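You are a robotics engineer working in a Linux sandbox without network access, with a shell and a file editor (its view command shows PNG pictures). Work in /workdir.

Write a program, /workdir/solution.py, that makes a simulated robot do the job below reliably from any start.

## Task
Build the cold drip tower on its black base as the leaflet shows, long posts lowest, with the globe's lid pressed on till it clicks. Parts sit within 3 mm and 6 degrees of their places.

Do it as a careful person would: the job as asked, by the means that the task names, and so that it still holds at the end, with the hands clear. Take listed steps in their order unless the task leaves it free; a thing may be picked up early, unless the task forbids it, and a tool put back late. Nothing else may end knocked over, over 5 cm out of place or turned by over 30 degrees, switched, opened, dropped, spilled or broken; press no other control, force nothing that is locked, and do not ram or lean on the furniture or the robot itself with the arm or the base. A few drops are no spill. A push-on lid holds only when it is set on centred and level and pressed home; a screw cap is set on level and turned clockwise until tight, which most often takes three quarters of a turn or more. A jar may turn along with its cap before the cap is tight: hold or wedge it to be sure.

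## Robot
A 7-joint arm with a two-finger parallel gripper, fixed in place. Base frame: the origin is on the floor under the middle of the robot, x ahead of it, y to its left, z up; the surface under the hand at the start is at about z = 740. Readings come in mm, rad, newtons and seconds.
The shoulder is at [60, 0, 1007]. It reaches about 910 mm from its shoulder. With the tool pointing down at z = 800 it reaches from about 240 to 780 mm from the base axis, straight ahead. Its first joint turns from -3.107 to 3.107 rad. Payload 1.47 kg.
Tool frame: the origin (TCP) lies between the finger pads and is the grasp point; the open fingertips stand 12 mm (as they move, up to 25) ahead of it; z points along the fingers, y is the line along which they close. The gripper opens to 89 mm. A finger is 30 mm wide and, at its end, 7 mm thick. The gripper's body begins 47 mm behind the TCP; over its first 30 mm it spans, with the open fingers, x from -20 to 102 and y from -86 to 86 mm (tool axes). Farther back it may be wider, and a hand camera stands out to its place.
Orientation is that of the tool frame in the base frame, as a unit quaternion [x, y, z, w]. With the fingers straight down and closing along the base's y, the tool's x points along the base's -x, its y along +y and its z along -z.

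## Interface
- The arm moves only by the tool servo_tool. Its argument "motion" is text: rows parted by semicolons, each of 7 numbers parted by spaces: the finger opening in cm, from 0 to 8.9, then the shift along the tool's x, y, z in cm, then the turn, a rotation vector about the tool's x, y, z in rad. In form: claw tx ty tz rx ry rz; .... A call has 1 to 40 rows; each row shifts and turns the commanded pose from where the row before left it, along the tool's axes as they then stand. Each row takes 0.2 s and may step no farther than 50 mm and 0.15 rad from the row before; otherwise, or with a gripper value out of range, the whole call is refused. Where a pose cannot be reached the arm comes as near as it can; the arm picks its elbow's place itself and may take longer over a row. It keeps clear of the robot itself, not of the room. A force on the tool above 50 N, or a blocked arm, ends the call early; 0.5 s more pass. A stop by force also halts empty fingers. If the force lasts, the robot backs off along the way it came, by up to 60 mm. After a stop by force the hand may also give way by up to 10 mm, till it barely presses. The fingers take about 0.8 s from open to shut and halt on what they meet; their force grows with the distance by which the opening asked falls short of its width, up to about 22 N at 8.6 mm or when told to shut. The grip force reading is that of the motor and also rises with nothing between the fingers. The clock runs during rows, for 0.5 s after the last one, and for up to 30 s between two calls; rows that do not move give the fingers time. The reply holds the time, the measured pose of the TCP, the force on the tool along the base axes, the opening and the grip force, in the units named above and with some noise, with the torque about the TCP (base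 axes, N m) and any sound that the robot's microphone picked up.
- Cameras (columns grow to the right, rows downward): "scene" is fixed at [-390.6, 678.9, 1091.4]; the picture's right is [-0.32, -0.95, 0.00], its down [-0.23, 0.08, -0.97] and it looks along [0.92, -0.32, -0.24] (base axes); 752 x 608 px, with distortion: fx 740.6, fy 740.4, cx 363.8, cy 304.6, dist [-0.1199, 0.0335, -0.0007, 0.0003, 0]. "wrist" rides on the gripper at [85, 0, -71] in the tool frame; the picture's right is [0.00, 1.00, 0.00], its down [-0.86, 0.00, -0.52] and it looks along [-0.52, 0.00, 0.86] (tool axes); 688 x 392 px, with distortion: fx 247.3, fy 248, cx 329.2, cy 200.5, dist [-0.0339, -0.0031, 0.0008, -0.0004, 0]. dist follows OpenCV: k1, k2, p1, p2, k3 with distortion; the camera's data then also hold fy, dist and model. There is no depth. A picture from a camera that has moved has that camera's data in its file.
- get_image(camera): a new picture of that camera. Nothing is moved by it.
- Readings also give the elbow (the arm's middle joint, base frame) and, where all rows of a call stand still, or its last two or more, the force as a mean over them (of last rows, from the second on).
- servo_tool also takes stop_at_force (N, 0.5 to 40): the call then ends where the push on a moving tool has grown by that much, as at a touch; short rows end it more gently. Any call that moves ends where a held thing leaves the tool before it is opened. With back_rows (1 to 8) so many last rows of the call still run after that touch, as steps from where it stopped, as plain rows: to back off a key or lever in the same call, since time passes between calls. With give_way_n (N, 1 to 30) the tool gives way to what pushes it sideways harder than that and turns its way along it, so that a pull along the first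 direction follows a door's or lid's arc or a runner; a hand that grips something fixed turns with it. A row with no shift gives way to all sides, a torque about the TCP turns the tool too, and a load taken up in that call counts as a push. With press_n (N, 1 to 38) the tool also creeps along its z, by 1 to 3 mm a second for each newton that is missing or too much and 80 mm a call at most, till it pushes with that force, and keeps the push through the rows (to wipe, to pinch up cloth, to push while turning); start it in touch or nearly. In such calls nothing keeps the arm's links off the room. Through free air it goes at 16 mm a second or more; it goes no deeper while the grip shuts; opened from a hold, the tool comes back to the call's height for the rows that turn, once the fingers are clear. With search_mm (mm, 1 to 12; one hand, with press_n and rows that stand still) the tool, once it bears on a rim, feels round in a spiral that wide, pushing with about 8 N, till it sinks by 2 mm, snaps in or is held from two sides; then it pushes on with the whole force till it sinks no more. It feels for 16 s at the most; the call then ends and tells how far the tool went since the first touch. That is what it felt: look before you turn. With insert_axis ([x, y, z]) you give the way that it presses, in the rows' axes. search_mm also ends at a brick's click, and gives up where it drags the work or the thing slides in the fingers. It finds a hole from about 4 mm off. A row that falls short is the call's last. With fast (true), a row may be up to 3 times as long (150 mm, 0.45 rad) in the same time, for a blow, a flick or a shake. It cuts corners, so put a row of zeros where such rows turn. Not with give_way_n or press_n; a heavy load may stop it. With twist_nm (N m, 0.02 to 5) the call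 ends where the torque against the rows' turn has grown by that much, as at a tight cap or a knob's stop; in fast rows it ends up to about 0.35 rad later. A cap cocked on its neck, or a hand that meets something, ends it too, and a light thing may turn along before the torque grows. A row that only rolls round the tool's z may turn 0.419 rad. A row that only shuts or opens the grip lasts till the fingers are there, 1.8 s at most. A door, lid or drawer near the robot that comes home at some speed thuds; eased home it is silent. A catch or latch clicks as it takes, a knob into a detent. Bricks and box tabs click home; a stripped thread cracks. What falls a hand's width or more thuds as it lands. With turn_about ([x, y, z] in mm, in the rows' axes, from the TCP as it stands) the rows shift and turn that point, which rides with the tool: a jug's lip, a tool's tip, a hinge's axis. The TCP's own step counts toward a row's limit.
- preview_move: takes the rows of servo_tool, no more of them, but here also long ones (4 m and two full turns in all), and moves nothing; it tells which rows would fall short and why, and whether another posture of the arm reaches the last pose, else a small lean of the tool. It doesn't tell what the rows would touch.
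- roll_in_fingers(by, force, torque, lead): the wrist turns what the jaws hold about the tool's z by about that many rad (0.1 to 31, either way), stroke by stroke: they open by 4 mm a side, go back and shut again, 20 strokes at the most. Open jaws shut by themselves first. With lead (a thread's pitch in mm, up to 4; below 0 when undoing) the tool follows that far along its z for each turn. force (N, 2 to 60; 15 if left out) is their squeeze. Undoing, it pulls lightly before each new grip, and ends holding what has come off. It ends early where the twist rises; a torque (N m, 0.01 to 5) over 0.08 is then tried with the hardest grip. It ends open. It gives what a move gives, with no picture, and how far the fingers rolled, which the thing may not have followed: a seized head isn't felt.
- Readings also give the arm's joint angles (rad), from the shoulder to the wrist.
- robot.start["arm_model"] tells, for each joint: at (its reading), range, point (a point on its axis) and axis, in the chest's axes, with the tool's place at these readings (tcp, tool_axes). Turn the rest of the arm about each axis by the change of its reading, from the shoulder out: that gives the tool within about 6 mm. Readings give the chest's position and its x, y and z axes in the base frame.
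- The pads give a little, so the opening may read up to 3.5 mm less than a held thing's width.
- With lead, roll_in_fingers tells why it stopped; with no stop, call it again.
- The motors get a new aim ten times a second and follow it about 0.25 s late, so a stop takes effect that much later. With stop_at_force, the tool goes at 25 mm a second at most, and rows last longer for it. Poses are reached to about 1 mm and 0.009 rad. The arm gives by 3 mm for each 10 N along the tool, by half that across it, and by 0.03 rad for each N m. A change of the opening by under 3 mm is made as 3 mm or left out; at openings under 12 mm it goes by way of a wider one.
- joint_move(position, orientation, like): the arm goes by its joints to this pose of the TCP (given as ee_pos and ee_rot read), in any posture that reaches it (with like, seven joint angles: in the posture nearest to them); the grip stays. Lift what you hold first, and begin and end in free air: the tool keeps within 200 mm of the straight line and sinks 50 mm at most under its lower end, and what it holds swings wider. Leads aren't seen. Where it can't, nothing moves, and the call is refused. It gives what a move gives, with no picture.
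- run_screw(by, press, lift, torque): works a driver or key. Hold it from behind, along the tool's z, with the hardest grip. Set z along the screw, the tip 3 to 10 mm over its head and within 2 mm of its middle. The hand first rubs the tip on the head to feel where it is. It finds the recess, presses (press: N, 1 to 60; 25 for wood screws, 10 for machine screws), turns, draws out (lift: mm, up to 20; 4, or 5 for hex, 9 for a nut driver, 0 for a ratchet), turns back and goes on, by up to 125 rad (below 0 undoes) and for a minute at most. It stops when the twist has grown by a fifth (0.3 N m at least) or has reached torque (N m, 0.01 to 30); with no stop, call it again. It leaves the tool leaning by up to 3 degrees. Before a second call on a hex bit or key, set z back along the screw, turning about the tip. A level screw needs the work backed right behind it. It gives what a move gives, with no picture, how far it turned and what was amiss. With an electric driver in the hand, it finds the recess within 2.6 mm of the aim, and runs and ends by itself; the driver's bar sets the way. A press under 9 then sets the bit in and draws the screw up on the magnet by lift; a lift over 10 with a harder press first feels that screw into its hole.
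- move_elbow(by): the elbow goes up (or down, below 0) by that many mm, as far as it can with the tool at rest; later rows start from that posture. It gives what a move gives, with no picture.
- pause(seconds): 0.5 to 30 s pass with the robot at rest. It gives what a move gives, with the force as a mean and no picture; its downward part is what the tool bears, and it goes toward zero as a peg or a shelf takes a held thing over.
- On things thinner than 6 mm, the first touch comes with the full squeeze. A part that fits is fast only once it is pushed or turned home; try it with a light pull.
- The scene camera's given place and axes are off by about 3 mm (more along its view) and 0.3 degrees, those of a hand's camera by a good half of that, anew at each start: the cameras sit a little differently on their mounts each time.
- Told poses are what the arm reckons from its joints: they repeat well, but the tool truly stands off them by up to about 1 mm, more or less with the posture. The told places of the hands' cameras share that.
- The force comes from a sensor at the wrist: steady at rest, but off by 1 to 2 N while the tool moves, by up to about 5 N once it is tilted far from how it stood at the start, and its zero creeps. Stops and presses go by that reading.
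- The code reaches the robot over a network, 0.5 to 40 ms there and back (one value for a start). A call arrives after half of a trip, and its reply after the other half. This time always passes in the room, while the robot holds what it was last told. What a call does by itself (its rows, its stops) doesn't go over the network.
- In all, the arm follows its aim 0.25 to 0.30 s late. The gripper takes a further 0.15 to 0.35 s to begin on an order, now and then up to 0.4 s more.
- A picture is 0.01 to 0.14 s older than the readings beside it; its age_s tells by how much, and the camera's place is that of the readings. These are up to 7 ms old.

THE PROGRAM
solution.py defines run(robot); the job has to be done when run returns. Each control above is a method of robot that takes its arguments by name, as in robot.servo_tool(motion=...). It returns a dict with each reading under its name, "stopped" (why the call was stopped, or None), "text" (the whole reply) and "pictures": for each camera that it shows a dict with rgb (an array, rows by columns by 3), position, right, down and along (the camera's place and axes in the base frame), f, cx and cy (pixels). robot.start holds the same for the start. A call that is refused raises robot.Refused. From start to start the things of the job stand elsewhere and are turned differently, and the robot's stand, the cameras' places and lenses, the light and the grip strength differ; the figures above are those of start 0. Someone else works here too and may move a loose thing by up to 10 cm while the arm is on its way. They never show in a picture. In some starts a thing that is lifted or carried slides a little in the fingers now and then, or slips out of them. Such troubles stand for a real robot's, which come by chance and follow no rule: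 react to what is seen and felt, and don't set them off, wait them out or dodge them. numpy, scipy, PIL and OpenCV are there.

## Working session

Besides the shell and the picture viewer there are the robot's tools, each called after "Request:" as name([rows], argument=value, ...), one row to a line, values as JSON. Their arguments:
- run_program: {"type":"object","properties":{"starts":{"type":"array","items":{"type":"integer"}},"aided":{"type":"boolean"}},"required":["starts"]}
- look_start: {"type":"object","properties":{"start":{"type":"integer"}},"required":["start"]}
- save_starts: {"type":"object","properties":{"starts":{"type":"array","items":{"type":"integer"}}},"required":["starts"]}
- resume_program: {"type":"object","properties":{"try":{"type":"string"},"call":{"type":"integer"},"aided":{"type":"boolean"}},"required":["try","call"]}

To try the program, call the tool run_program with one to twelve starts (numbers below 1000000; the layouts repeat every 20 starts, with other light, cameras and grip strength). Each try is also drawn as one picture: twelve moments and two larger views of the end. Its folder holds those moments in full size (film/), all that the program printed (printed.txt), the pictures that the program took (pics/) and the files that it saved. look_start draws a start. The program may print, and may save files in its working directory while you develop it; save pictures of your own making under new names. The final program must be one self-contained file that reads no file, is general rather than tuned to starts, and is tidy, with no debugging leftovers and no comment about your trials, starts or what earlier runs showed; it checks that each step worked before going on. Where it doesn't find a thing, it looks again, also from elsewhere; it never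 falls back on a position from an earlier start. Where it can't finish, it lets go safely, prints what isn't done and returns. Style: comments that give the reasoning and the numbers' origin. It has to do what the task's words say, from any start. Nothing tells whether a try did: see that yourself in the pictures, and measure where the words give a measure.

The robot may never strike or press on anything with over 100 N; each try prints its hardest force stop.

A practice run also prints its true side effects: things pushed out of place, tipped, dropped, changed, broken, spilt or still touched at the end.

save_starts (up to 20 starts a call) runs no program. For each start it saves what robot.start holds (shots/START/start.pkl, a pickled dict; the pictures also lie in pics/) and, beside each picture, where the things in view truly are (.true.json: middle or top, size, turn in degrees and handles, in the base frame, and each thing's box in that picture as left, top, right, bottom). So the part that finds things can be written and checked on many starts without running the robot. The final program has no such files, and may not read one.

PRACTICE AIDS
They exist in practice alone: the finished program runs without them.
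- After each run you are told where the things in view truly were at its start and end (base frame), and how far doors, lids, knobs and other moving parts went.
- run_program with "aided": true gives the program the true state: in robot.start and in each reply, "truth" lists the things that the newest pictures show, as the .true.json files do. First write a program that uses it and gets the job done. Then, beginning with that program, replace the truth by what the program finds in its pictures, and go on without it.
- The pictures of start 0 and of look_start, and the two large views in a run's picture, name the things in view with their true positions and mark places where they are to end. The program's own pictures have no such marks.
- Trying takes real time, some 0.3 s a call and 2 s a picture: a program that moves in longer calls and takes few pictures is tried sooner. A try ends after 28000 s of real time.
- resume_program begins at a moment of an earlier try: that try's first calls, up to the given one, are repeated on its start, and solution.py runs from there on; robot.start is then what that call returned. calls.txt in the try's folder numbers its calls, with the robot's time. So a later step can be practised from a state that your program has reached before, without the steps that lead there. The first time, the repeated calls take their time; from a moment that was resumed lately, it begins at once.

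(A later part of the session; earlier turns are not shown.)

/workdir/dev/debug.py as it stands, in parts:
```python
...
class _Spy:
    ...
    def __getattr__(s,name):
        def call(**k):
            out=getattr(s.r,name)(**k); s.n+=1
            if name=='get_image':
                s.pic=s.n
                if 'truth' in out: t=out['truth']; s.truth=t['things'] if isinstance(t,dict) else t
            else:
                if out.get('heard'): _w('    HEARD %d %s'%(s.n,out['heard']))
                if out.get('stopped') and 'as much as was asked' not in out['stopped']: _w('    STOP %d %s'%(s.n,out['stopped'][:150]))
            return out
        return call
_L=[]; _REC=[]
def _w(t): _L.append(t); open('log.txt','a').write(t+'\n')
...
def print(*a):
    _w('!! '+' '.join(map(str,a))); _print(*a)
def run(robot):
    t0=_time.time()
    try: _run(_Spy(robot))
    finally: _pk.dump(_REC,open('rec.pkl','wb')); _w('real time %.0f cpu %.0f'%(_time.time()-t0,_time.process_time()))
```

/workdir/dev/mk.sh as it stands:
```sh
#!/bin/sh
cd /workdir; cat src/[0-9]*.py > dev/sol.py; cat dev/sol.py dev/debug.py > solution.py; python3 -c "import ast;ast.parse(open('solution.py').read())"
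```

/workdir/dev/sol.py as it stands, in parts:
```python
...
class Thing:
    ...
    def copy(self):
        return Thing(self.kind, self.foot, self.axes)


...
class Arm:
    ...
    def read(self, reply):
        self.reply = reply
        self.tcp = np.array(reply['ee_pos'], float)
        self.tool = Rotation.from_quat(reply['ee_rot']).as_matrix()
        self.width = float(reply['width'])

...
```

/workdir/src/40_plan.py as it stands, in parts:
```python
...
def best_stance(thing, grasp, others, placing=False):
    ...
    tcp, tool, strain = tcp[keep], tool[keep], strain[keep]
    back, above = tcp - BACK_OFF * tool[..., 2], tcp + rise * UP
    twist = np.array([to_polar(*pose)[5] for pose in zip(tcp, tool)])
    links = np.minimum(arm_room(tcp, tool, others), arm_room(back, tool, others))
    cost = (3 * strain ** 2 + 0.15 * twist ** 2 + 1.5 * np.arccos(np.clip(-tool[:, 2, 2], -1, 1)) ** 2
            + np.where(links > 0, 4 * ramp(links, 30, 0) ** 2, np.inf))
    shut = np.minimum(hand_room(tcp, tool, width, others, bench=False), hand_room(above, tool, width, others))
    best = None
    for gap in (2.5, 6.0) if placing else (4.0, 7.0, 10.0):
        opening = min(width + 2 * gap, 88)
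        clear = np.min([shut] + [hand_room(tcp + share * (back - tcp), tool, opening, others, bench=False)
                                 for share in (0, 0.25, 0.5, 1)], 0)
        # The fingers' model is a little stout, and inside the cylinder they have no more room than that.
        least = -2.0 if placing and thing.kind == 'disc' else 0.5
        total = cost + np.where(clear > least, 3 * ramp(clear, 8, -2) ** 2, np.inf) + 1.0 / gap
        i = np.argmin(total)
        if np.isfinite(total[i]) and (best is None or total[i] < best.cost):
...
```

View /workdir/start0/pics/000_scene.png

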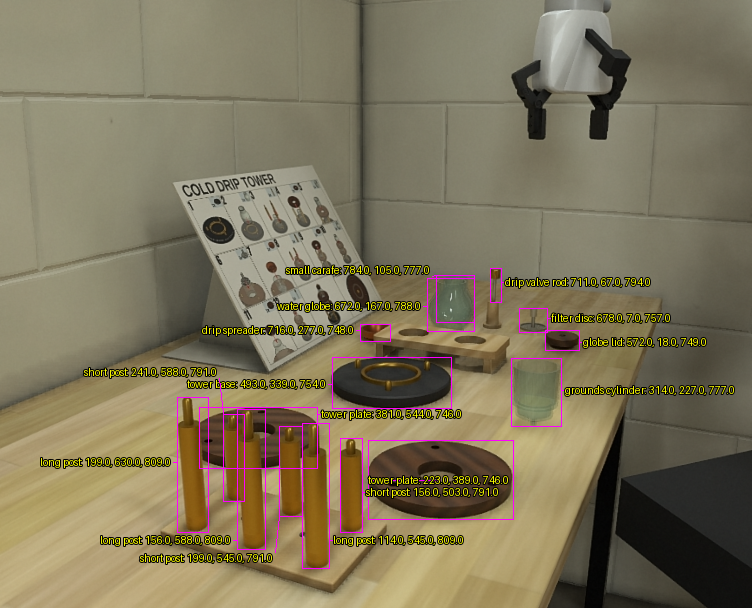

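```bash
cd /workdir; for d in runs/011_*; do echo $d $(stat -c %y $d/calls.txt | cut -c12-19) $(ls $d/pics | head -1) $(stat -c %y $d/pics/$(ls $d/pics | head -1) | cut -c12-19) $(stat -c %y $d/log.pkl | cut -c12-19); done; head -70 runs/012_start0/calls.txt | cut -c1-110; ls runs/012_start0/pics | head -30
```

```text
runs/011_start110 00:00:00 000_scene.json 00:00:00 13:53:04
runs/011_start111 00:00:00 000_scene.json 00:00:00 13:53:26
runs/011_start112 00:00:00 000_scene.json 00:00:00 13:52:55
runs/011_start113 00:00:00 000_scene.json 00:00:00 13:53:46
runs/011_start114 00:00:00 000_scene.json 00:00:00 13:53:47
runs/011_start115 00:00:00 000_scene.json 00:00:00 13:53:05
runs/011_start116 00:00:00 000_scene.json 00:00:00 13:53:23
runs/011_start117 00:00:00 000_scene.json 00:00:00
runs/011_start118 00:00:00 000_scene.json 00:00:00 13:53:28
runs/011_start119 00:00:00 000_scene.json 00:00:00 13:53:00
1 1.2 s servo_tool
2 8.3 s servo_tool
3 8.3 s get_image
4 11.3 s servo_tool
5 11.3 s get_image
6 14.3 s servo_tool
7 14.3 s get_image
8 17.5 s servo_tool
9 17.6 s get_image
10 20.6 s servo_tool
11 20.6 s get_image
12 23.6 s servo_tool
13 23.6 s get_image
14 26.6 s servo_tool
15 26.6 s get_image
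16 29.4 s servo_tool
17 29.4 s get_image
18 38.7 s servo_tool
19 38.7 s get_image
20 43.5 s servo_tool
21 43.5 s get_image
22 48.4 s servo_tool
23 48.4 s get_image
24 64.2 s servo_tool
25 64.2 s get_image
26 65.0 s servo_tool
27 67.5 s servo_tool
28 67.6 s get_image
29 68.6 s servo_tool
30 70.5 s servo_tool
31 71.8 s servo_tool
32 71.9 s get_image
33 77.4 s servo_tool
34 77.4 s get_image
35 78.7 s servo_tool
36 79.6 s servo_tool
37 80.6 s servo_tool
38 81.5 s servo_tool
39 83.3 s servo_tool
40 84.9 s servo_tool
41 86.6 s servo_tool
42 86.7 s get_image
43 92.6 s servo_tool
44 92.7 s get_image
45 93.5 s servo_tool
46 96.0 s servo_tool
47 96.0 s get_image
48 97.0 s servo_tool
49 97.9 s servo_tool
50 98.9 s servo_tool
51 100.9 s servo_tool
52 102.2 s servo_tool
53 102.2 s get_image
54 108.1 s servo_tool
55 108.1 s get_image
56 109.3 s servo_tool
57 110.3 s servo_tool
58 111.3 s servo_tool
59 112.2 s servo_tool
60 114.4 s servo_tool
61 116.0 s servo_tool
62 117.7 s servo_tool
63 117.8 s get_image
64 123.6 s servo_tool
65 123.6 s get_image
66 124.4 s servo_tool
67 126.9 s servo_tool
68 126.9 s get_image
69 128.7 s servo_tool
70 130.1 s servo_tool
000_scene.json
000_scene.png
000_wrist.json
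000_wrist.png
004_wrist.json
004_wrist.png
006_wrist.json
006_wrist.png
009_wrist.json
009_wrist.png
011_wrist.json
011_wrist.png
014_wrist.json
014_wrist.png
016_wrist.json
016_wrist.png
019_wrist.json
019_wrist.png
021_wrist.json
021_wrist.png
024_wrist.json
024_wrist.png
026_wrist.json
026_wrist.png
029_wrist.json
029_wrist.png
032_wrist.json
032_wrist.png
035_wrist.json
035_wrist.pngstat: cannot statx 'runs/011_start117/log.pkl': No such file or directory
```

```bash
cd /workdir; df -h /workdir | tail -1; du -sh runs/012_start0 runs/011_start110
python3 - <<'E'
import re
p='src/40_plan.py'; s=open(p).read()
s=s.replace("for gap in (2.5, 6.0) if placing else (4.0, 7.0, 10.0):","for gap in (2.5,) if placing and thing.kind == 'disc' else (2.5, 6.0) if placing else (4.0, 7.0, 10.0):")
open(p,'w').write(s)
p='dev/debug.py'; s=open(p).read()
s=s.replace("""                s.pic=s.n
""","""                s.pic=s.n
                pic=dict(out['pictures'][k['camera']]); pic['jpg']=cv2.imencode('.jpg',pic.pop('rgb')[:,:,::-1].copy(),[cv2.IMWRITE_JPEG_QUALITY,95,cv2.IMWRITE_JPEG_SAMPLING_FACTOR,cv2.IMWRITE_JPEG_SAMPLING_FACTOR_444])[1]
                pic['camera']=k['camera']; pic['hand']=(out.get('ee_pos'),out.get('ee_rot'),out.get('width')); pic['truth']=out.get('truth'); _PICS[s.n]=pic
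""").replace("_L=[]; _REC=[]","_L=[]; _REC=[]; _PICS={}; _CALLS=[]").replace("finally: _pk.dump(_REC,open('rec.pkl','wb'));","finally: _pk.dump((_REC,_PICS,_CALLS),open('rec.pkl','wb'));")
s=s.replace("""            if name=='get_image':""","""            _CALLS.append((s.n,name,{a:(b if a!='motion' else b.count(';')+1) for a,b in k.items()},{a:b for a,b in out.items() if a not in('pictures','truth','text')}))
            if name=='get_image':""")
open(p,'w').write(s)
E
sh dev/mk.sh; python3 -c "import cv2;print(cv2.IMWRITE_JPEG_SAMPLING_FACTOR_444)"
```

```text
/dev/vda        252G  1.9G   80G   3% /
45M	runs/012_start0
15M	runs/011_start110
1118481
```

Request:
run_program(starts=[1,2,3,4,5,6,7,8,9,10,15,16], aided=true)

```text
start 1: the program ran to its end; ended at 532 s after 299 calls; force stops 0; side effects: none; picture: runs/013_start1/film.png
truly, at the start (base frame, mm): tower base middle [381.0, 323.0, 754.0], turned -21.0 degrees; small carafe middle [645.0, 200.0, 777.0], turned 82.0 degrees; long post middle [78.0, 581.0, 809.0], turned -45.0 degrees; long post middle [121.0, 623.0, 809.0], turned -45.0 degrees; long post middle [163.0, 665.0, 809.0], turned -45.0 degrees; tower plate middle [168.0, 421.0, 746.0], turned 44.0 degrees; short post middle [121.0, 538.0, 791.0], turned -45.0 degrees; short post middle [163.0, 581.0, 791.0], turned -45.0 degrees; short post middle [206.0, 623.0, 791.0], turned -45.0 degrees; tower plate middle [383.0, 657.0, 746.0], turned -25.0 degrees; grounds cylinder middle [555.0, 411.0, 777.0], turned 48.0 degrees; filter disc middle [539.0, 55.0, 757.0], turned 60.0 degrees; drip spreader middle [732.0, 128.0, 748.0], turned -49.0 degrees; water globe middle [580.0, 291.0, 801.0], turned -45.0 degrees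; drip valve rod middle [675.0, 103.0, 794.0], turned -45.0 degrees; globe lid middle [478.0, 116.0, 749.0], turned 21.0 degrees
truly, at the end (base frame, mm): tower base middle [381.0, 324.0, 754.0], turned -21.0 degrees; small carafe middle [382.0, 325.0, 793.0], turned 111.0 degrees; long post middle [401.0, 375.0, 815.0], turned -87.0 degrees; long post middle [327.0, 315.0, 815.0], turned -75.0 degrees; tower plate middle [382.0, 323.0, 940.0], turned -21.0 degrees; short post middle [401.0, 375.0, 905.0], turned -76.0 degrees; short post middle [327.0, 315.0, 905.0], turned -96.0 degrees; short post middle [417.0, 280.0, 905.0], turned -156.0 degrees; tower plate middle [381.0, 323.0, 858.0], turned -141.0 degrees; grounds cylinder middle [382.0, 324.0, 873.0], turned 54.0 degrees; filter disc middle [381.0, 323.0, 884.0], turned 96.0 degrees; drip spreader middle [382.0, 324.0, 912.0], turned 6.0 degrees; water globe middle [382.0, 323.0, 973.0], turned -24.0 degrees; drip valve rod middle [383.0, 322.0, 1000.0], turned -6.0 degrees; globe lid middle [382.0, 323.0, 1023.0], turned 49.0 degrees

start 2: the program ran to its end; ended at 237 s after 113 calls; force stops 0; side effects: tower long2 is still touched; picture: runs/013_start2/film.png
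truly, at the start (base frame, mm): tower base middle [492.0, 409.0, 754.0], turned -57.0 degrees; small carafe middle [805.0, 229.0, 777.0], turned -110.0 degrees; long post middle [149.0, 581.0, 809.0], turned -45.0 degrees; long post middle [192.0, 623.0, 809.0], turned -45.0 degrees; long post middle [234.0, 665.0, 809.0], turned -45.0 degrees; tower plate middle [268.0, 332.0, 746.0], turned 150.0 degrees; short post middle [192.0, 538.0, 791.0], turned -45.0 degrees; short post middle [234.0, 581.0, 791.0], turned -45.0 degrees; short post middle [276.0, 623.0, 791.0], turned -45.0 degrees; tower plate middle [420.0, 625.0, 746.0], turned -39.0 degrees; grounds cylinder middle [572.0, 23.0, 777.0], turned 97.0 degrees; filter disc middle [395.0, 234.0, 757.0], turned -120.0 degrees; drip spreader middle [710.0, 37.0, 748.0], turned 88.0 degrees; water globe middle [658.0, 160.0, 788.0], turned 97.0 degrees; drip valve rod middle [746.0, 103.0, 794.0], turned -45.0 degrees; globe lid middle [496.0, 110.0, 749.0], turned -124.0 degrees
truly, at the end (base frame, mm): tower base middle [492.0, 409.0, 754.0], turned -57.0 degrees; small carafe middle [493.0, 409.0, 793.0], turned -46.0 degrees; long post middle [538.0, 439.0, 815.0], turned -79.0 degrees; long post middle [443.0, 434.0, 815.0], turned -72.0 degrees; long post middle [497.0, 353.0, 830.0], turned -56.0 degrees; tower plate middle [268.0, 332.0, 746.0], turned 150.0 degrees; short post middle [192.0, 538.0, 791.0], turned -45.0 degrees; short post middle [234.0, 581.0, 791.0], turned -45.0 degrees; short post middle [276.0, 623.0, 791.0], turned -45.0 degrees; tower plate middle [420.0, 625.0, 746.0], turned -39.0 degrees; grounds cylinder middle [572.0, 23.0, 777.0], turned 97.0 degrees; filter disc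 middle [395.0, 234.0, 757.0], turned -120.0 degrees; drip spreader middle [710.0, 37.0, 748.0], turned 88.0 degrees; water globe middle [658.0, 160.0, 788.0], turned 97.0 degrees; drip valve rod middle [746.0, 103.0, 794.0], turned -45.0 degrees; globe lid middle [496.0, 110.0, 749.0], turned -124.0 degrees
Trouble: while lining it up: the arm fell short
Trouble: while lining it up: the arm fell short
Trouble: the long post did not go into its seat
Trouble: the long post did not go into its seat
Trouble: the long post did not go into its seat
Not done: the long post did not go into its seat

start 3: the program ran to its end; ended at 481 s after 246 calls; force stops 0; side effects: tower short2 is still touched; picture: runs/013_start3/film.png
truly, at the start (base frame, mm): tower base middle [408.0, 207.0, 754.0], turned -170.0 degrees; small carafe middle [792.0, 85.0, 777.0], turned 23.0 degrees; long post middle [149.0, 510.0, 809.0], turned -45.0 degrees; long post middle [192.0, 552.0, 809.0], turned -45.0 degrees; long post middle [234.0, 595.0, 809.0], turned -45.0 degrees; tower plate middle [291.0, 398.0, 746.0], turned 32.0 degrees; short post middle [192.0, 467.0, 791.0], turned -45.0 degrees; short post middle [234.0, 510.0, 791.0], turned -45.0 degrees; short post middle [276.0, 552.0, 791.0], turned -45.0 degrees; tower plate middle [482.0, 471.0, 746.0], turned 54.0 degrees; grounds cylinder middle [557.0, 295.0, 777.0], turned -103.0 degrees; filter disc middle [500.0, 74.0, 757.0], turned -117.0 degrees; drip spreader middle [588.0, -53.0, 748.0], turned 85.0 degrees; water globe middle [655.0, 54.0, 778.0], turned -31.0 degrees; drip valve rod middle [746.0, 32.0, 794.0], turned -45.0 degrees; globe lid middle [768.0, -24.0, 749.0], turned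 -120.0 degrees
truly, at the end (base frame, mm): tower base middle [408.0, 207.0, 754.0], turned -170.0 degrees; small carafe middle [409.0, 206.0, 793.0], turned 3.0 degrees; long post middle [450.0, 243.0, 815.0], turned -88.0 degrees; long post middle [356.0, 226.0, 815.0], turned -97.0 degrees; long post middle [418.0, 153.0, 816.0], turned -89.0 degrees; tower plate middle [291.0, 398.0, 746.0], turned 32.0 degrees; short post middle [451.0, 243.0, 905.0], turned -87.0 degrees; short post middle [357.0, 226.0, 905.0], turned -114.0 degrees; short post middle [417.0, 154.0, 913.0], turned -42.0 degrees; tower plate middle [408.0, 207.0, 858.0], turned 70.0 degrees; grounds cylinder middle [409.0, 207.0, 873.0], turned -103.0 degrees; filter disc middle [410.0, 208.0, 884.0], turned -96.0 degrees; drip spreader middle [409.0, 208.0, 912.0], turned 125.0 degrees; water globe middle [655.0, 54.0, 778.0], turned -31.0 degrees; drip valve rod middle [746.0, 32.0, 794.0], turned -45.0 degrees; globe lid middle [768.0, -24.0, 749.0], turned -120.0 degrees
Trouble: the plate did not go into its seat
Trouble: the short post did not go into its seat
Trouble: the short post did not go into its seat
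Trouble: the short post did not go into its seat
Trouble: the short post did not go into its seat
Not done: the short post did not go into its seat

start 4: the program ran to its end; ended at 195 s after 110 calls; force stops 0; side effects: none; picture: runs/013_start4/film.png
truly, at the start (base frame, mm): tower base middle [534.0, 232.0, 754.0], turned -60.0 degrees; small carafe middle [823.0, -110.0, 777.0], turned 65.0 degrees; long post middle [184.0, 475.0, 809.0], turned -45.0 degrees; long post middle [227.0, 517.0, 809.0], turned -45.0 degrees; long post middle [269.0, 559.0, 809.0], turned -45.0 degrees; tower plate middle [362.0, 338.0, 746.0], turned -47.0 degrees; short post middle [227.0, 432.0, 791.0], turned -45.0 degrees; short post middle [269.0, 475.0, 791.0], turned -45.0 degrees; short post middle [312.0, 517.0, 791.0], turned -45.0 degrees; tower plate middle [511.0, 553.0, 746.0], turned 7.0 degrees; grounds cylinder middle [623.0, 121.0, 783.0], turned -45.0 degrees; filter disc middle [864.0, 5.0, 757.0], turned 174.0 degrees; drip spreader middle [457.0, 107.0, 748.0], turned -138.0 degrees; water globe middle [607.0, 405.0, 788.0], turned -76.0 degrees; drip valve rod middle [782.0, -3.0, 794.0], turned -45.0 degrees; globe lid middle [530.0, 19.0, 749.0], turned 156.0 degrees
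truly, at the end (base frame, mm): tower base middle [534.0, 232.0, 754.0], turned -60.0 degrees; small carafe middle [534.0, 232.0, 793.0], turned 147.0 degrees; long post middle [582.0, 259.0, 815.0], turned -95.0 degrees; long post middle [487.0, 259.0, 816.0], turned -65.0 degrees; long post middle [534.0, 176.0, 815.0], turned -116.0 degrees; tower plate middle [362.0, 338.0, 746.0], turned -47.0 degrees; short post middle [227.0, 432.0, 791.0], turned -45.0 degrees; short post middle [269.0, 475.0, 791.0], turned -45.0 degrees; short post middle [312.0, 517.0, 791.0], turned -45.0 degrees; tower plate middle [535.0, 231.0, 858.0], turned -61.0 degrees; grounds cylinder middle [623.0, 121.0, 783.0], turned -45.0 degrees; filter disc middle [864.0, 5.0, 757.0], turned 174.0 degrees; drip spreader middle [457.0, 107.0, 748.0], turned -138.0 degrees; water globe middle [607.0, 405.0, 788.0], turned -76.0 degrees; drip valve rod middle [782.0, -3.0, 794.0], turned -45.0 degrees; globe lid middle [530.0, 19.0, 749.0], turned 156.0 degrees
Trouble: there is no way to take the cylinder
Trouble: there is no way to take the cylinder
Trouble: there is no way to take the cylinder
Trouble: there is no way to take the cylinder
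Trouble: there is no way to take the cylinder
Not done: there is no way to take the cylinder

start 5: the program ran to its end; ended at 565 s after 289 calls; force stops 0; side effects: tower flask is still touched; picture: runs/013_start5/film.png
truly, at the start (base frame, mm): tower base middle [565.0, 12.0, 754.0], turned 18.0 degrees; small carafe middle [425.0, -195.0, 777.0], turned -15.0 degrees; long post middle [416.0, 455.0, 809.0], turned -90.0 degrees; long post middle [476.0, 455.0, 809.0], turned -90.0 degrees; long post middle [536.0, 455.0, 809.0], turned -90.0 degrees; tower plate middle [433.0, 224.0, 746.0], turned -75.0 degrees; short post middle [416.0, 395.0, 791.0], turned -90.0 degrees; short post middle [476.0, 395.0, 791.0], turned -90.0 degrees; short post middle [536.0, 395.0, 791.0], turned -90.0 degrees; tower plate middle [667.0, 252.0, 746.0], turned -39.0 degrees; grounds cylinder middle [387.0, -297.0, 777.0], turned 42.0 degrees; filter disc middle [415.0, -44.0, 757.0], turned 44.0 degrees; drip spreader middle [605.0, -395.0, 748.0], turned -35.0 degrees; water globe middle [550.0, 209.0, 788.0], turned -119.0 degrees; drip valve rod middle [500.0, -305.0, 794.0], turned -90.0 degrees; globe lid middle [367.0, 40.0, 749.0], turned 174.0 degrees
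truly, at the end (base frame, mm): tower base middle [566.0, 12.0, 754.0], turned 18.0 degrees; small carafe middle [568.0, 12.0, 793.0], turned 13.0 degrees; long post middle [549.0, 65.0, 816.0], turned -124.0 degrees; long post middle [529.0, -29.0, 816.0], turned -135.0 degrees; long post middle [620.0, 1.0, 815.0], turned -135.0 degrees; tower plate middle [567.0, 12.0, 940.0], turned -102.0 degrees; short post middle [549.0, 65.0, 905.0], turned 168.0 degrees; short post middle [530.0, -29.0, 905.0], turned -99.0 degrees; short post middle [620.0, 1.0, 905.0], turned -131.0 degrees; tower plate middle [566.0, 12.0, 858.0], turned -102.0 degrees; grounds cylinder middle [567.0, 13.0, 873.0], turned 80.0 degrees; filter disc middle [568.0, 13.0, 885.0], turned 92.0 degrees; drip spreader middle [566.0, 13.0, 912.0], turned 3.0 degrees; water globe middle [572.0, 8.0, 1003.0], turned -143.0 degrees; drip valve rod middle [500.0, -305.0, 794.0], turned -90.0 degrees; globe lid middle [367.0, 40.0, 749.0], turned 174.0 degrees
Trouble: the globe did not go into its seat
Trouble: the globe did not go into its seat
Trouble: the globe did not go into its seat
Trouble: the globe did not go into its seat
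Trouble: the globe did not go into its seat
Not done: the globe did not go into its seat

start 6: the program ran to its end; ended at 313 s after 146 calls; force stops 0; side effects: tower short plate is still touched; picture: runs/013_start6/film.png
truly, at the start (base frame, mm): tower base middle [526.0, -2.0, 754.0], turned -94.0 degrees; small carafe middle [589.0, -257.0, 777.0], turned 106.0 degrees; long post middle [466.0, 405.0, 809.0], turned -90.0 degrees; long post middle [526.0, 405.0, 809.0], turned -90.0 degrees; long post middle [586.0, 405.0, 809.0], turned -90.0 degrees; tower plate middle [456.0, 218.0, 746.0], turned -72.0 degrees; short post middle [466.0, 345.0, 791.0], turned -90.0 degrees; short post middle [526.0, 345.0, 791.0], turned -90.0 degrees; short post middle [586.0, 345.0, 791.0], turned -90.0 degrees; tower plate middle [725.0, 179.0, 746.0], turned -17.0 degrees; grounds cylinder middle [665.0, -49.0, 777.0], turned -94.0 degrees; filter disc middle [481.0, -336.0, 757.0], turned -127.0 degrees; drip spreader middle [650.0, -434.0, 748.0], turned 100.0 degrees; water globe middle [349.0, -165.0, 788.0], turned -37.0 degrees; drip valve rod middle [550.0, -355.0, 794.0], turned -90.0 degrees; globe lid middle [376.0, -16.0, 749.0], turned 27.0 degrees
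truly, at the end (base frame, mm): tower base middle [526.0, -2.0, 754.0], turned -95.0 degrees; small carafe middle [528.0, -2.0, 793.0], turned 131.0 degrees; long post middle [502.0, 48.0, 815.0], turned -98.0 degrees; long post middle [495.0, -47.0, 815.0], turned -153.0 degrees; long post middle [581.0, -6.0, 815.0], turned -131.0 degrees; tower plate middle [456.0, 218.0, 746.0], turned -72.0 degrees; short post middle [466.0, 345.0, 791.0], turned -90.0 degrees; short post middle [526.0, 345.0, 791.0], turned -90.0 degrees; short post middle [586.0, 345.0, 791.0], turned -90.0 degrees; tower plate middle [526.0, -4.0, 887.0], turned -94.0 degrees; grounds cylinder middle [665.0, -49.0, 777.0], turned -94.0 degrees; filter disc middle [481.0, -336.0, 757.0], turned -127.0 degrees; drip spreader middle [650.0, -434.0, 748.0], turned 100.0 degrees; water globe middle [349.0, -165.0, 788.0], turned -37.0 degrees; drip valve rod middle [550.0, -355.0, 794.0], turned -90.0 degrees; globe lid middle [376.0, -16.0, 749.0], turned 27.0 degrees
Trouble: the plate did not go into its seat
Trouble: the plate did not go into its seat
Trouble: the plate did not go into its seat
Trouble: the plate did not go into its seat
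Trouble: the plate did not go into its seat
Not done: the plate did not go into its seat

start 7: the program ran to its end; ended at 528 s after 299 calls; force stops 0; side effects: none; picture: runs/013_start7/film.png
truly, at the start (base frame, mm): tower base middle [553.0, 434.0, 754.0], turned -6.0 degrees; small carafe middle [665.0, 192.0, 777.0], turned 22.0 degrees; long post middle [184.0, 616.0, 809.0], turned -45.0 degrees; long post middle [227.0, 658.0, 809.0], turned -45.0 degrees; long post middle [269.0, 701.0, 809.0], turned -45.0 degrees; tower plate middle [260.0, 451.0, 746.0], turned -43.0 degrees; short post middle [227.0, 574.0, 791.0], turned -45.0 degrees; short post middle [269.0, 616.0, 791.0], turned -45.0 degrees; short post middle [312.0, 658.0, 791.0], turned -45.0 degrees; tower plate middle [401.0, 601.0, 746.0], turned 41.0 degrees; grounds cylinder middle [372.0, 370.0, 777.0], turned -137.0 degrees; filter disc middle [824.0, 180.0, 757.0], turned 95.0 degrees; drip spreader middle [510.0, 186.0, 748.0], turned 84.0 degrees; water globe middle [687.0, 326.0, 801.0], turned -45.0 degrees; drip valve rod middle [781.0, 138.0, 794.0], turned -45.0 degrees; globe lid middle [581.0, 107.0, 749.0], turned -73.0 degrees
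truly, at the end (base frame, mm): tower base middle [553.0, 434.0, 754.0], turned -6.0 degrees; small carafe middle [554.0, 434.0, 793.0], turned 46.0 degrees; long post middle [559.0, 489.0, 815.0], turned -82.0 degrees; long post middle [503.0, 412.0, 815.0], turned -82.0 degrees; long post middle [598.0, 402.0, 815.0], turned -61.0 degrees; tower plate middle [554.0, 434.0, 940.0], turned -6.0 degrees; short post middle [559.0, 489.0, 905.0], turned -70.0 degrees; short post middle [503.0, 412.0, 905.0], turned -71.0 degrees; short post middle [598.0, 402.0, 905.0], turned -131.0 degrees; tower plate middle [554.0, 434.0, 858.0], turned -6.0 degrees; grounds cylinder middle [554.0, 433.0, 873.0], turned -142.0 degrees; filter disc middle [554.0, 433.0, 884.0], turned -150.0 degrees; drip spreader middle [554.0, 434.0, 912.0], turned 58.0 degrees; water globe middle [554.0, 433.0, 973.0], turned -31.0 degrees; drip valve rod middle [554.0, 433.0, 1001.0], turned -12.0 degrees; globe lid middle [553.0, 433.0, 1024.0], turned -69.0 degrees
Trouble: the lid was not where it had been seen

start 8: the program ran to its end; ended at 411 s after 197 calls; force stops 0; side effects: none; picture: runs/013_start8/film.png
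truly, at the start (base frame, mm): tower base middle [358.0, 355.0, 754.0], turned -42.0 degrees; small carafe middle [479.0, 55.0, 777.0], turned -87.0 degrees; long post middle [43.0, 616.0, 809.0], turned -45.0 degrees; long post middle [85.0, 658.0, 809.0], turned -45.0 degrees; long post middle [128.0, 701.0, 809.0], turned -45.0 degrees; tower plate middle [140.0, 422.0, 746.0], turned -6.0 degrees; short post middle [85.0, 573.0, 791.0], turned -45.0 degrees; short post middle [128.0, 616.0, 791.0], turned -45.0 degrees; short post middle [170.0, 658.0, 791.0], turned -45.0 degrees; tower plate middle [297.0, 583.0, 746.0], turned 153.0 degrees; grounds cylinder middle [555.0, 154.0, 777.0], turned 151.0 degrees; filter disc middle [419.0, 223.0, 757.0], turned 124.0 degrees; drip spreader middle [589.0, 1.0, 748.0], turned -76.0 degrees; water globe middle [658.0, 265.0, 788.0], turned -157.0 degrees; drip valve rod middle [640.0, 138.0, 794.0], turned -45.0 degrees; globe lid middle [503.0, 516.0, 749.0], turned -57.0 degrees
truly, at the end (base frame, mm): tower base middle [358.0, 355.0, 754.0], turned -42.0 degrees; small carafe middle [359.0, 357.0, 793.0], turned -49.0 degrees; long post middle [395.0, 396.0, 815.0], turned -76.0 degrees; long post middle [304.0, 366.0, 815.0], turned -77.0 degrees; long post middle [376.0, 303.0, 815.0], turned -87.0 degrees; tower plate middle [140.0, 422.0, 746.0], turned -6.0 degrees; short post middle [85.0, 573.0, 791.0], turned -45.0 degrees; short post middle [128.0, 616.0, 791.0], turned -45.0 degrees; short post middle [170.0, 658.0, 791.0], turned -45.0 degrees; tower plate middle [358.0, 356.0, 858.0], turned 79.0 degrees; grounds cylinder middle [358.0, 357.0, 873.0], turned -180.0 degrees; filter disc middle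 [419.0, 223.0, 757.0], turned 124.0 degrees; drip spreader middle [589.0, 1.0, 748.0], turned -76.0 degrees; water globe middle [658.0, 265.0, 788.0], turned -157.0 degrees; drip valve rod middle [640.0, 138.0, 794.0], turned -45.0 degrees; globe lid middle [503.0, 516.0, 749.0], turned -57.0 degrees
Trouble: the disc had gone
Trouble: the disc had gone
Trouble: the disc had gone
Trouble: the disc had gone
Trouble: the disc had gone
Not done: the disc had gone

start 9: the program ran to its end; ended at 227 s after 131 calls; force stops 0; side effects: none; picture: runs/013_start9/film.png
truly, at the start (base frame, mm): tower base middle [489.0, 403.0, 754.0], turned -45.0 degrees; small carafe middle [490.0, 131.0, 777.0], turned -79.0 degrees; long post middle [78.0, 581.0, 809.0], turned -45.0 degrees; long post middle [121.0, 623.0, 809.0], turned -45.0 degrees; long post middle [163.0, 665.0, 809.0], turned -45.0 degrees; tower plate middle [305.0, 284.0, 746.0], turned -152.0 degrees; short post middle [121.0, 538.0, 791.0], turned -45.0 degrees; short post middle [163.0, 581.0, 791.0], turned -45.0 degrees; short post middle [206.0, 623.0, 791.0], turned -45.0 degrees; tower plate middle [356.0, 552.0, 746.0], turned -138.0 degrees; grounds cylinder middle [669.0, 178.0, 777.0], turned 147.0 degrees; filter disc middle [759.0, 121.0, 757.0], turned -178.0 degrees; drip spreader middle [358.0, 137.0, 748.0], turned -32.0 degrees; water globe middle [581.0, 291.0, 801.0], turned -45.0 degrees; drip valve rod middle [675.0, 103.0, 794.0], turned -45.0 degrees; globe lid middle [516.0, 9.0, 749.0], turned -120.0 degrees
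truly, at the end (base frame, mm): tower base middle [489.0, 403.0, 754.0], turned -45.0 degrees; small carafe middle [491.0, 404.0, 793.0], turned -54.0 degrees; long post middle [528.0, 442.0, 815.0], turned -90.0 degrees; long post middle [436.0, 417.0, 816.0], turned -60.0 degrees; long post middle [504.0, 349.0, 816.0], turned -100.0 degrees; tower plate middle [305.0, 284.0, 746.0], turned -152.0 degrees; short post middle [121.0, 538.0, 791.0], turned -45.0 degrees; short post middle [163.0, 581.0, 791.0], turned -45.0 degrees; short post middle [206.0, 623.0, 791.0], turned -45.0 degrees; tower plate middle [490.0, 403.0, 858.0], turned -165.0 degrees; grounds cylinder middle [491.0, 403.0, 873.0], turned 152.0 degrees; filter disc middle [759.0, 121.0, 757.0], turned -178.0 degrees; drip spreader middle [358.0, 137.0, 748.0], turned -32.0 degrees; water globe middle [581.0, 291.0, 801.0], turned -45.0 degrees; drip valve rod middle [675.0, 103.0, 794.0], turned -45.0 degrees; globe lid middle [516.0, 9.0, 749.0], turned -120.0 degrees
Trouble: there is no way to take the disc
Trouble: there is no way to take the disc
Trouble: there is no way to take the disc
Trouble: there is no way to take the disc
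Trouble: there is no way to take the disc
Not done: there is no way to take the disc

start 10: the program ran to its end; ended at 494 s after 283 calls; force stops 0; side effects: none; picture: runs/013_start10/film.png
truly, at the start (base frame, mm): tower base middle [453.0, 398.0, 754.0], turned -29.0 degrees; small carafe middle [683.0, 212.0, 777.0], turned 59.0 degrees; long post middle [78.0, 581.0, 809.0], turned -45.0 degrees; long post middle [121.0, 623.0, 809.0], turned -45.0 degrees; long post middle [163.0, 665.0, 809.0], turned -45.0 degrees; tower plate middle [151.0, 417.0, 746.0], turned -49.0 degrees; short post middle [121.0, 538.0, 791.0], turned -45.0 degrees; short post middle [163.0, 581.0, 791.0], turned -45.0 degrees; short post middle [206.0, 623.0, 791.0], turned -45.0 degrees; tower plate middle [287.0, 548.0, 746.0], turned 131.0 degrees; grounds cylinder middle [330.0, 271.0, 777.0], turned 141.0 degrees; filter disc middle [478.0, 52.0, 757.0], turned -64.0 degrees; drip spreader middle [535.0, 123.0, 748.0], turned -150.0 degrees; water globe middle [580.0, 291.0, 801.0], turned -45.0 degrees; drip valve rod middle [675.0, 103.0, 794.0], turned -45.0 degrees; globe lid middle [276.0, 338.0, 749.0], turned 22.0 degrees
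truly, at the end (base frame, mm): tower base middle [453.0, 398.0, 754.0], turned -29.0 degrees; small carafe middle [455.0, 398.0, 793.0], turned 79.0 degrees; long post middle [480.0, 446.0, 815.0], turned -84.0 degrees; long post middle [398.0, 398.0, 815.0], turned -85.0 degrees; long post middle [482.0, 351.0, 815.0], turned -85.0 degrees; tower plate middle [454.0, 399.0, 940.0], turned -29.0 degrees; short post middle [480.0, 446.0, 905.0], turned -74.0 degrees; short post middle [398.0, 398.0, 905.0], turned -104.0 degrees; short post middle [482.0, 351.0, 905.0], turned -24.0 degrees; tower plate middle [454.0, 398.0, 858.0], turned 91.0 degrees; grounds cylinder middle [454.0, 399.0, 873.0], turned 141.0 degrees; filter disc middle [455.0, 399.0, 884.0], turned -33.0 degrees; drip spreader middle [455.0, 398.0, 912.0], turned -89.0 degrees; water globe middle [453.0, 400.0, 973.0], turned -34.0 degrees; drip valve rod middle [453.0, 400.0, 1001.0], turned -15.0 degrees; globe lid middle [453.0, 400.0, 1024.0], turned 12.0 degrees

start 15: the program ran to its end; ended at 475 s after 241 calls; force stops 0; side effects: tower short1 is still touched; picture: runs/013_start15/film.png
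truly, at the start (base frame, mm): tower base middle [469.0, 47.0, 754.0], turned -5.0 degrees; small carafe middle [511.0, -223.0, 777.0], turned -35.0 degrees; long post middle [416.0, 455.0, 809.0], turned -90.0 degrees; long post middle [476.0, 455.0, 809.0], turned -90.0 degrees; long post middle [536.0, 455.0, 809.0], turned -90.0 degrees; tower plate middle [435.0, 265.0, 746.0], turned 98.0 degrees; short post middle [416.0, 395.0, 791.0], turned -90.0 degrees; short post middle [476.0, 395.0, 791.0], turned -90.0 degrees; short post middle [536.0, 395.0, 791.0], turned -90.0 degrees; tower plate middle [641.0, 254.0, 746.0], turned 98.0 degrees; grounds cylinder middle [311.0, 51.0, 777.0], turned -79.0 degrees; filter disc middle [352.0, -101.0, 757.0], turned 143.0 degrees; drip spreader middle [624.0, -319.0, 748.0], turned 85.0 degrees; water globe middle [633.0, -19.0, 788.0], turned -29.0 degrees; drip valve rod middle [500.0, -305.0, 794.0], turned -90.0 degrees; globe lid middle [659.0, -188.0, 749.0], turned -170.0 degrees
truly, at the end (base frame, mm): tower base middle [469.0, 47.0, 754.0], turned -5.0 degrees; small carafe middle [471.0, 48.0, 793.0], turned 0.0 degrees; long post middle [474.0, 102.0, 815.0], turned -134.0 degrees; long post middle [420.0, 24.0, 816.0], turned -126.0 degrees; long post middle [514.0, 16.0, 815.0], turned -120.0 degrees; tower plate middle [435.0, 265.0, 746.0], turned 98.0 degrees; short post middle [475.0, 102.0, 905.0], turned -78.0 degrees; short post middle [420.0, 24.0, 914.0], turned -107.0 degrees; short post middle [536.0, 395.0, 791.0], turned -90.0 degrees; tower plate middle [470.0, 48.0, 858.0], turned 115.0 degrees; grounds cylinder middle [470.0, 48.0, 873.0], turned -113.0 degrees; filter disc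 middle [471.0, 48.0, 885.0], turned 169.0 degrees; drip spreader middle [471.0, 48.0, 912.0], turned 120.0 degrees; water globe middle [633.0, -19.0, 788.0], turned -29.0 degrees; drip valve rod middle [500.0, -305.0, 794.0], turned -90.0 degrees; globe lid middle [659.0, -188.0, 749.0], turned -170.0 degrees
Trouble: the short post did not go into its seat
Trouble: the short post did not go into its seat
Trouble: the short post did not go into its seat
Trouble: the short post did not go into its seat
Trouble: the short post did not go into its seat
Not done: the short post did not go into its seat

start 16: the program ran to its end; ended at 567 s after 311 calls; force stops 0; side effects: none; picture: runs/013_start16/film.png
truly, at the start (base frame, mm): tower base middle [480.0, 209.0, 754.0], turned -75.0 degrees; small carafe middle [718.0, 139.0, 777.0], turned -139.0 degrees; long post middle [184.0, 545.0, 809.0], turned -45.0 degrees; long post middle [227.0, 588.0, 809.0], turned -45.0 degrees; long post middle [269.0, 630.0, 809.0], turned -45.0 degrees; tower plate middle [269.0, 328.0, 746.0], turned 1.0 degrees; short post middle [227.0, 503.0, 791.0], turned -45.0 degrees; short post middle [269.0, 545.0, 791.0], turned -45.0 degrees; short post middle [312.0, 588.0, 791.0], turned -45.0 degrees; tower plate middle [458.0, 564.0, 746.0], turned -49.0 degrees; grounds cylinder middle [667.0, 74.0, 777.0], turned 44.0 degrees; filter disc middle [721.0, -57.0, 757.0], turned 144.0 degrees; drip spreader middle [574.0, 40.0, 748.0], turned 16.0 degrees; water globe middle [852.0, 4.0, 788.0], turned 65.0 degrees; drip valve rod middle [782.0, 67.0, 794.0], turned -45.0 degrees; globe lid middle [796.0, 203.0, 749.0], turned 104.0 degrees
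truly, at the end (base frame, mm): tower base middle [480.0, 209.0, 754.0], turned -75.0 degrees; small carafe middle [481.0, 208.0, 793.0], turned -123.0 degrees; long post middle [533.0, 223.0, 815.0], turned -99.0 degrees; long post middle [441.0, 247.0, 815.0], turned -68.0 degrees; long post middle [466.0, 155.0, 815.0], turned -96.0 degrees; tower plate middle [481.0, 209.0, 940.0], turned -75.0 degrees; short post middle [533.0, 223.0, 905.0], turned -89.0 degrees; short post middle [441.0, 247.0, 905.0], turned -130.0 degrees; short post middle [467.0, 156.0, 905.0], turned -61.0 degrees; tower plate middle [480.0, 209.0, 858.0], turned -74.0 degrees; grounds cylinder middle [481.0, 209.0, 873.0], turned 62.0 degrees; filter disc middle [482.0, 209.0, 884.0], turned -178.0 degrees; drip spreader middle [481.0, 209.0, 912.0], turned 42.0 degrees; water globe middle [481.0, 208.0, 973.0], turned 80.0 degrees; drip valve rod middle [482.0, 208.0, 1000.0], turned -30.0 degrees; globe lid middle [481.0, 208.0, 1023.0], turned 90.0 degrees
Trouble: the short post did not go into its seat
Trouble: the short post did not go into its seat
```

```bash
cd /workdir; for n in 1 2 3 4 5 6 7 8 9 10 15 16; do tail -1 runs/013_start$n/log.txt; done; tail -42 runs/013_start2/log.txt | cut -c1-200
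```

```text
real time 1254 cpu 47
real time 531 cpu 20
real time 1139 cpu 40
real time 423 cpu 22
real time 1365 cpu 43
real time 706 cpu 21
real time 1108 cpu 42
real time 762 cpu 52
real time 452 cpu 25
real time 1045 cpu 46
real time 1192 cpu 39
real time 1240 cpu 43
56 plan long post cost 0.27 polar [637.6   1.4 843.3   0.    0.    0. ] opening 38.00
  58 seen long post close False support 0.52 score 0.67 moved [ 0.3 -1.3  0. ] ERR[ 0.5 -0.6  0.5] tilt 0/0
  61 seen long post close True support 0.51 score 0.69 moved [ 0.  -0.7  0. ] ERR[ 0.5 -1.2  0.5] tilt 0/0
  63 gripped long post  F[ 0.2 -0.2  0.3] w17.6
  65 hold long post support 0.27 moved [ 1.4  0.  -0.5] swung 0.57 ERR[ 0.  -1.3  0.4] tilt 0/0 TRIAL ERR[ 0.2 -0.5  0.9] tilt 1/0
  67 hold long post support 0.36 moved [ 1.2 -0.  -0.3] swung 0.82 ERR[-0.5 -0.4  0.5] tilt 0/0 TRIAL ERR[-0.3 -0.1  0.8] tilt 1/0
  67 tower base support 0.59 moved [0.3 0.1 0. ] turned -0.01 ERR[ 0.7 -0.   0. ] tilt 0/0 yaw -0.1
  68 lined up long post 
  69 touch long post left [ 0.1 -0.3  0.2] F[-0.2 -0.5  0.3] w17.6
  72 placed long post support 0.61 moved [ 0.1 -0.2  0. ] ERR[0.1 0.1 0.5] tilt 0/0 TRIAL ERR[ 0.2 -0.1  0.5] tilt 0/0
72 plan long post cost 0.36 polar [688.3   1.3 843.3   0.   -0.1   0.1] opening 38.00
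  74 seen long post close False support 0.52 score 0.64 moved [-0.1 -1.4  0. ] ERR[0.7 0.1 0.5] tilt 0/0
  77 seen long post close True support 0.50 score 0.68 moved [ 0.1 -0.7  0. ] ERR[ 0.8 -0.6  0.5] tilt 0/0
  80 gripped long post  F[-0.1 -0.2  0.4] w17.6
  82 hold long post support 0.24 moved [-2.4 -0.   0.5] swung -1.64 ERR[ 0.2 -1.4 25.3] tilt 0/1 TRIAL ERR[ 0.1 -2.  24.4] tilt 2/1
  84 hold long post support 0.19 moved [-2.3 -0.  -0.3] swung -1.05 ERR[ 0.3 -1.6 25.7] tilt 0/1 TRIAL ERR[-0.2 -2.7 25.7] tilt 1/1
  84 tower base support 0.81 moved [ 0.3 -0.2  0. ] turned 0.00 ERR[1.  0.1 0. ] tilt 0/0 yaw -0.1
!! Trouble: while lining it up: the arm fell short
  87 hold long post support 0.26 moved [-1.2  0.   0.3] swung -0.71 ERR[ 1.  -0.7 25. ] tilt 0/2 TRIAL ERR[ 0.9 -1.1 24.6] tilt 1/2
  87 tower base support 0.80 moved [0.1 0.4 0. ] turned 0.00 ERR[ 1.3 -0.1 -0. ] tilt 0/0 yaw -0.1
!! Trouble: while lining it up: the arm fell short
  90 hold long post support 0.23 moved [-1.7 -0.   0.2] swung -0.88 ERR[-0.1 -0.8 24.3] tilt 0/1 TRIAL ERR[-0.5 -1.5 23.9] tilt 1/1
  90 tower base support 0.80 moved [-0.  -0.2  0. ] turned 0.00 ERR[ 1.4  0.3 -0. ] tilt 0/0 yaw -0.1
  92 lined up long post 
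  93 touch long post left [-0.4  1.2  9.4] F[-0.4 -0.3 -0.4] w17.6
  94 search long post left [-0.6  0.7  8. ] F[-0.4  0.5  8. ] w17.6
!! Trouble: the long post did not go into its seat
  97 hold long post support 0.15 moved [3.4 0.  0.2] swung 2.08 ERR[-0.6 -0.6  8.3] tilt 0/1 TRIAL ERR[-0.   0.5  8.5] tilt 2/1
  97 tower base support 0.80 moved [-0.  -0.2  0. ] turned -0.00 ERR[ 1.3  0.1 -0. ] tilt 0/0 yaw -0.1
  101 lined up long post 
  102 touch long post left [ 2.2  0.6 19. ] F[-1.   0.   2.2] w17.6
    STOP 103 stopped in row 2: it sank and bears again, or is held from two sides; the commanded pose is now the measured one
  103 search long post left [0.8 0.9 8.2] F[-0.2 -0.2  1.1] w17.6
!! Trouble: the long post did not go into its seat
  106 hold long post support 0.31 moved [-2.4 -0.  -0.1] swung -0.76 ERR[ 0.1 -0.7  8.1] tilt 0/2 TRIAL ERR[-0.6 -2.2  7.8] tilt 1/2
  106 tower base support 0.82 moved [-0.2  0.2  0. ] turned -0.00 ERR[ 1.3 -0.1 -0. ] tilt 0/0 yaw -0.1
  110 lined up long post 
  111 touch long post left [0.1 0.1 8.1] F[-2.3  0.5  1.3] w17.6
  112 search long post left [0.7 0.3 6.3] F[-3.6  0.1  7.7] w18.0
!! Trouble: the long post did not go into its seat
!! Not done: the long post did not go into its seat
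real time 531 cpu 20
```

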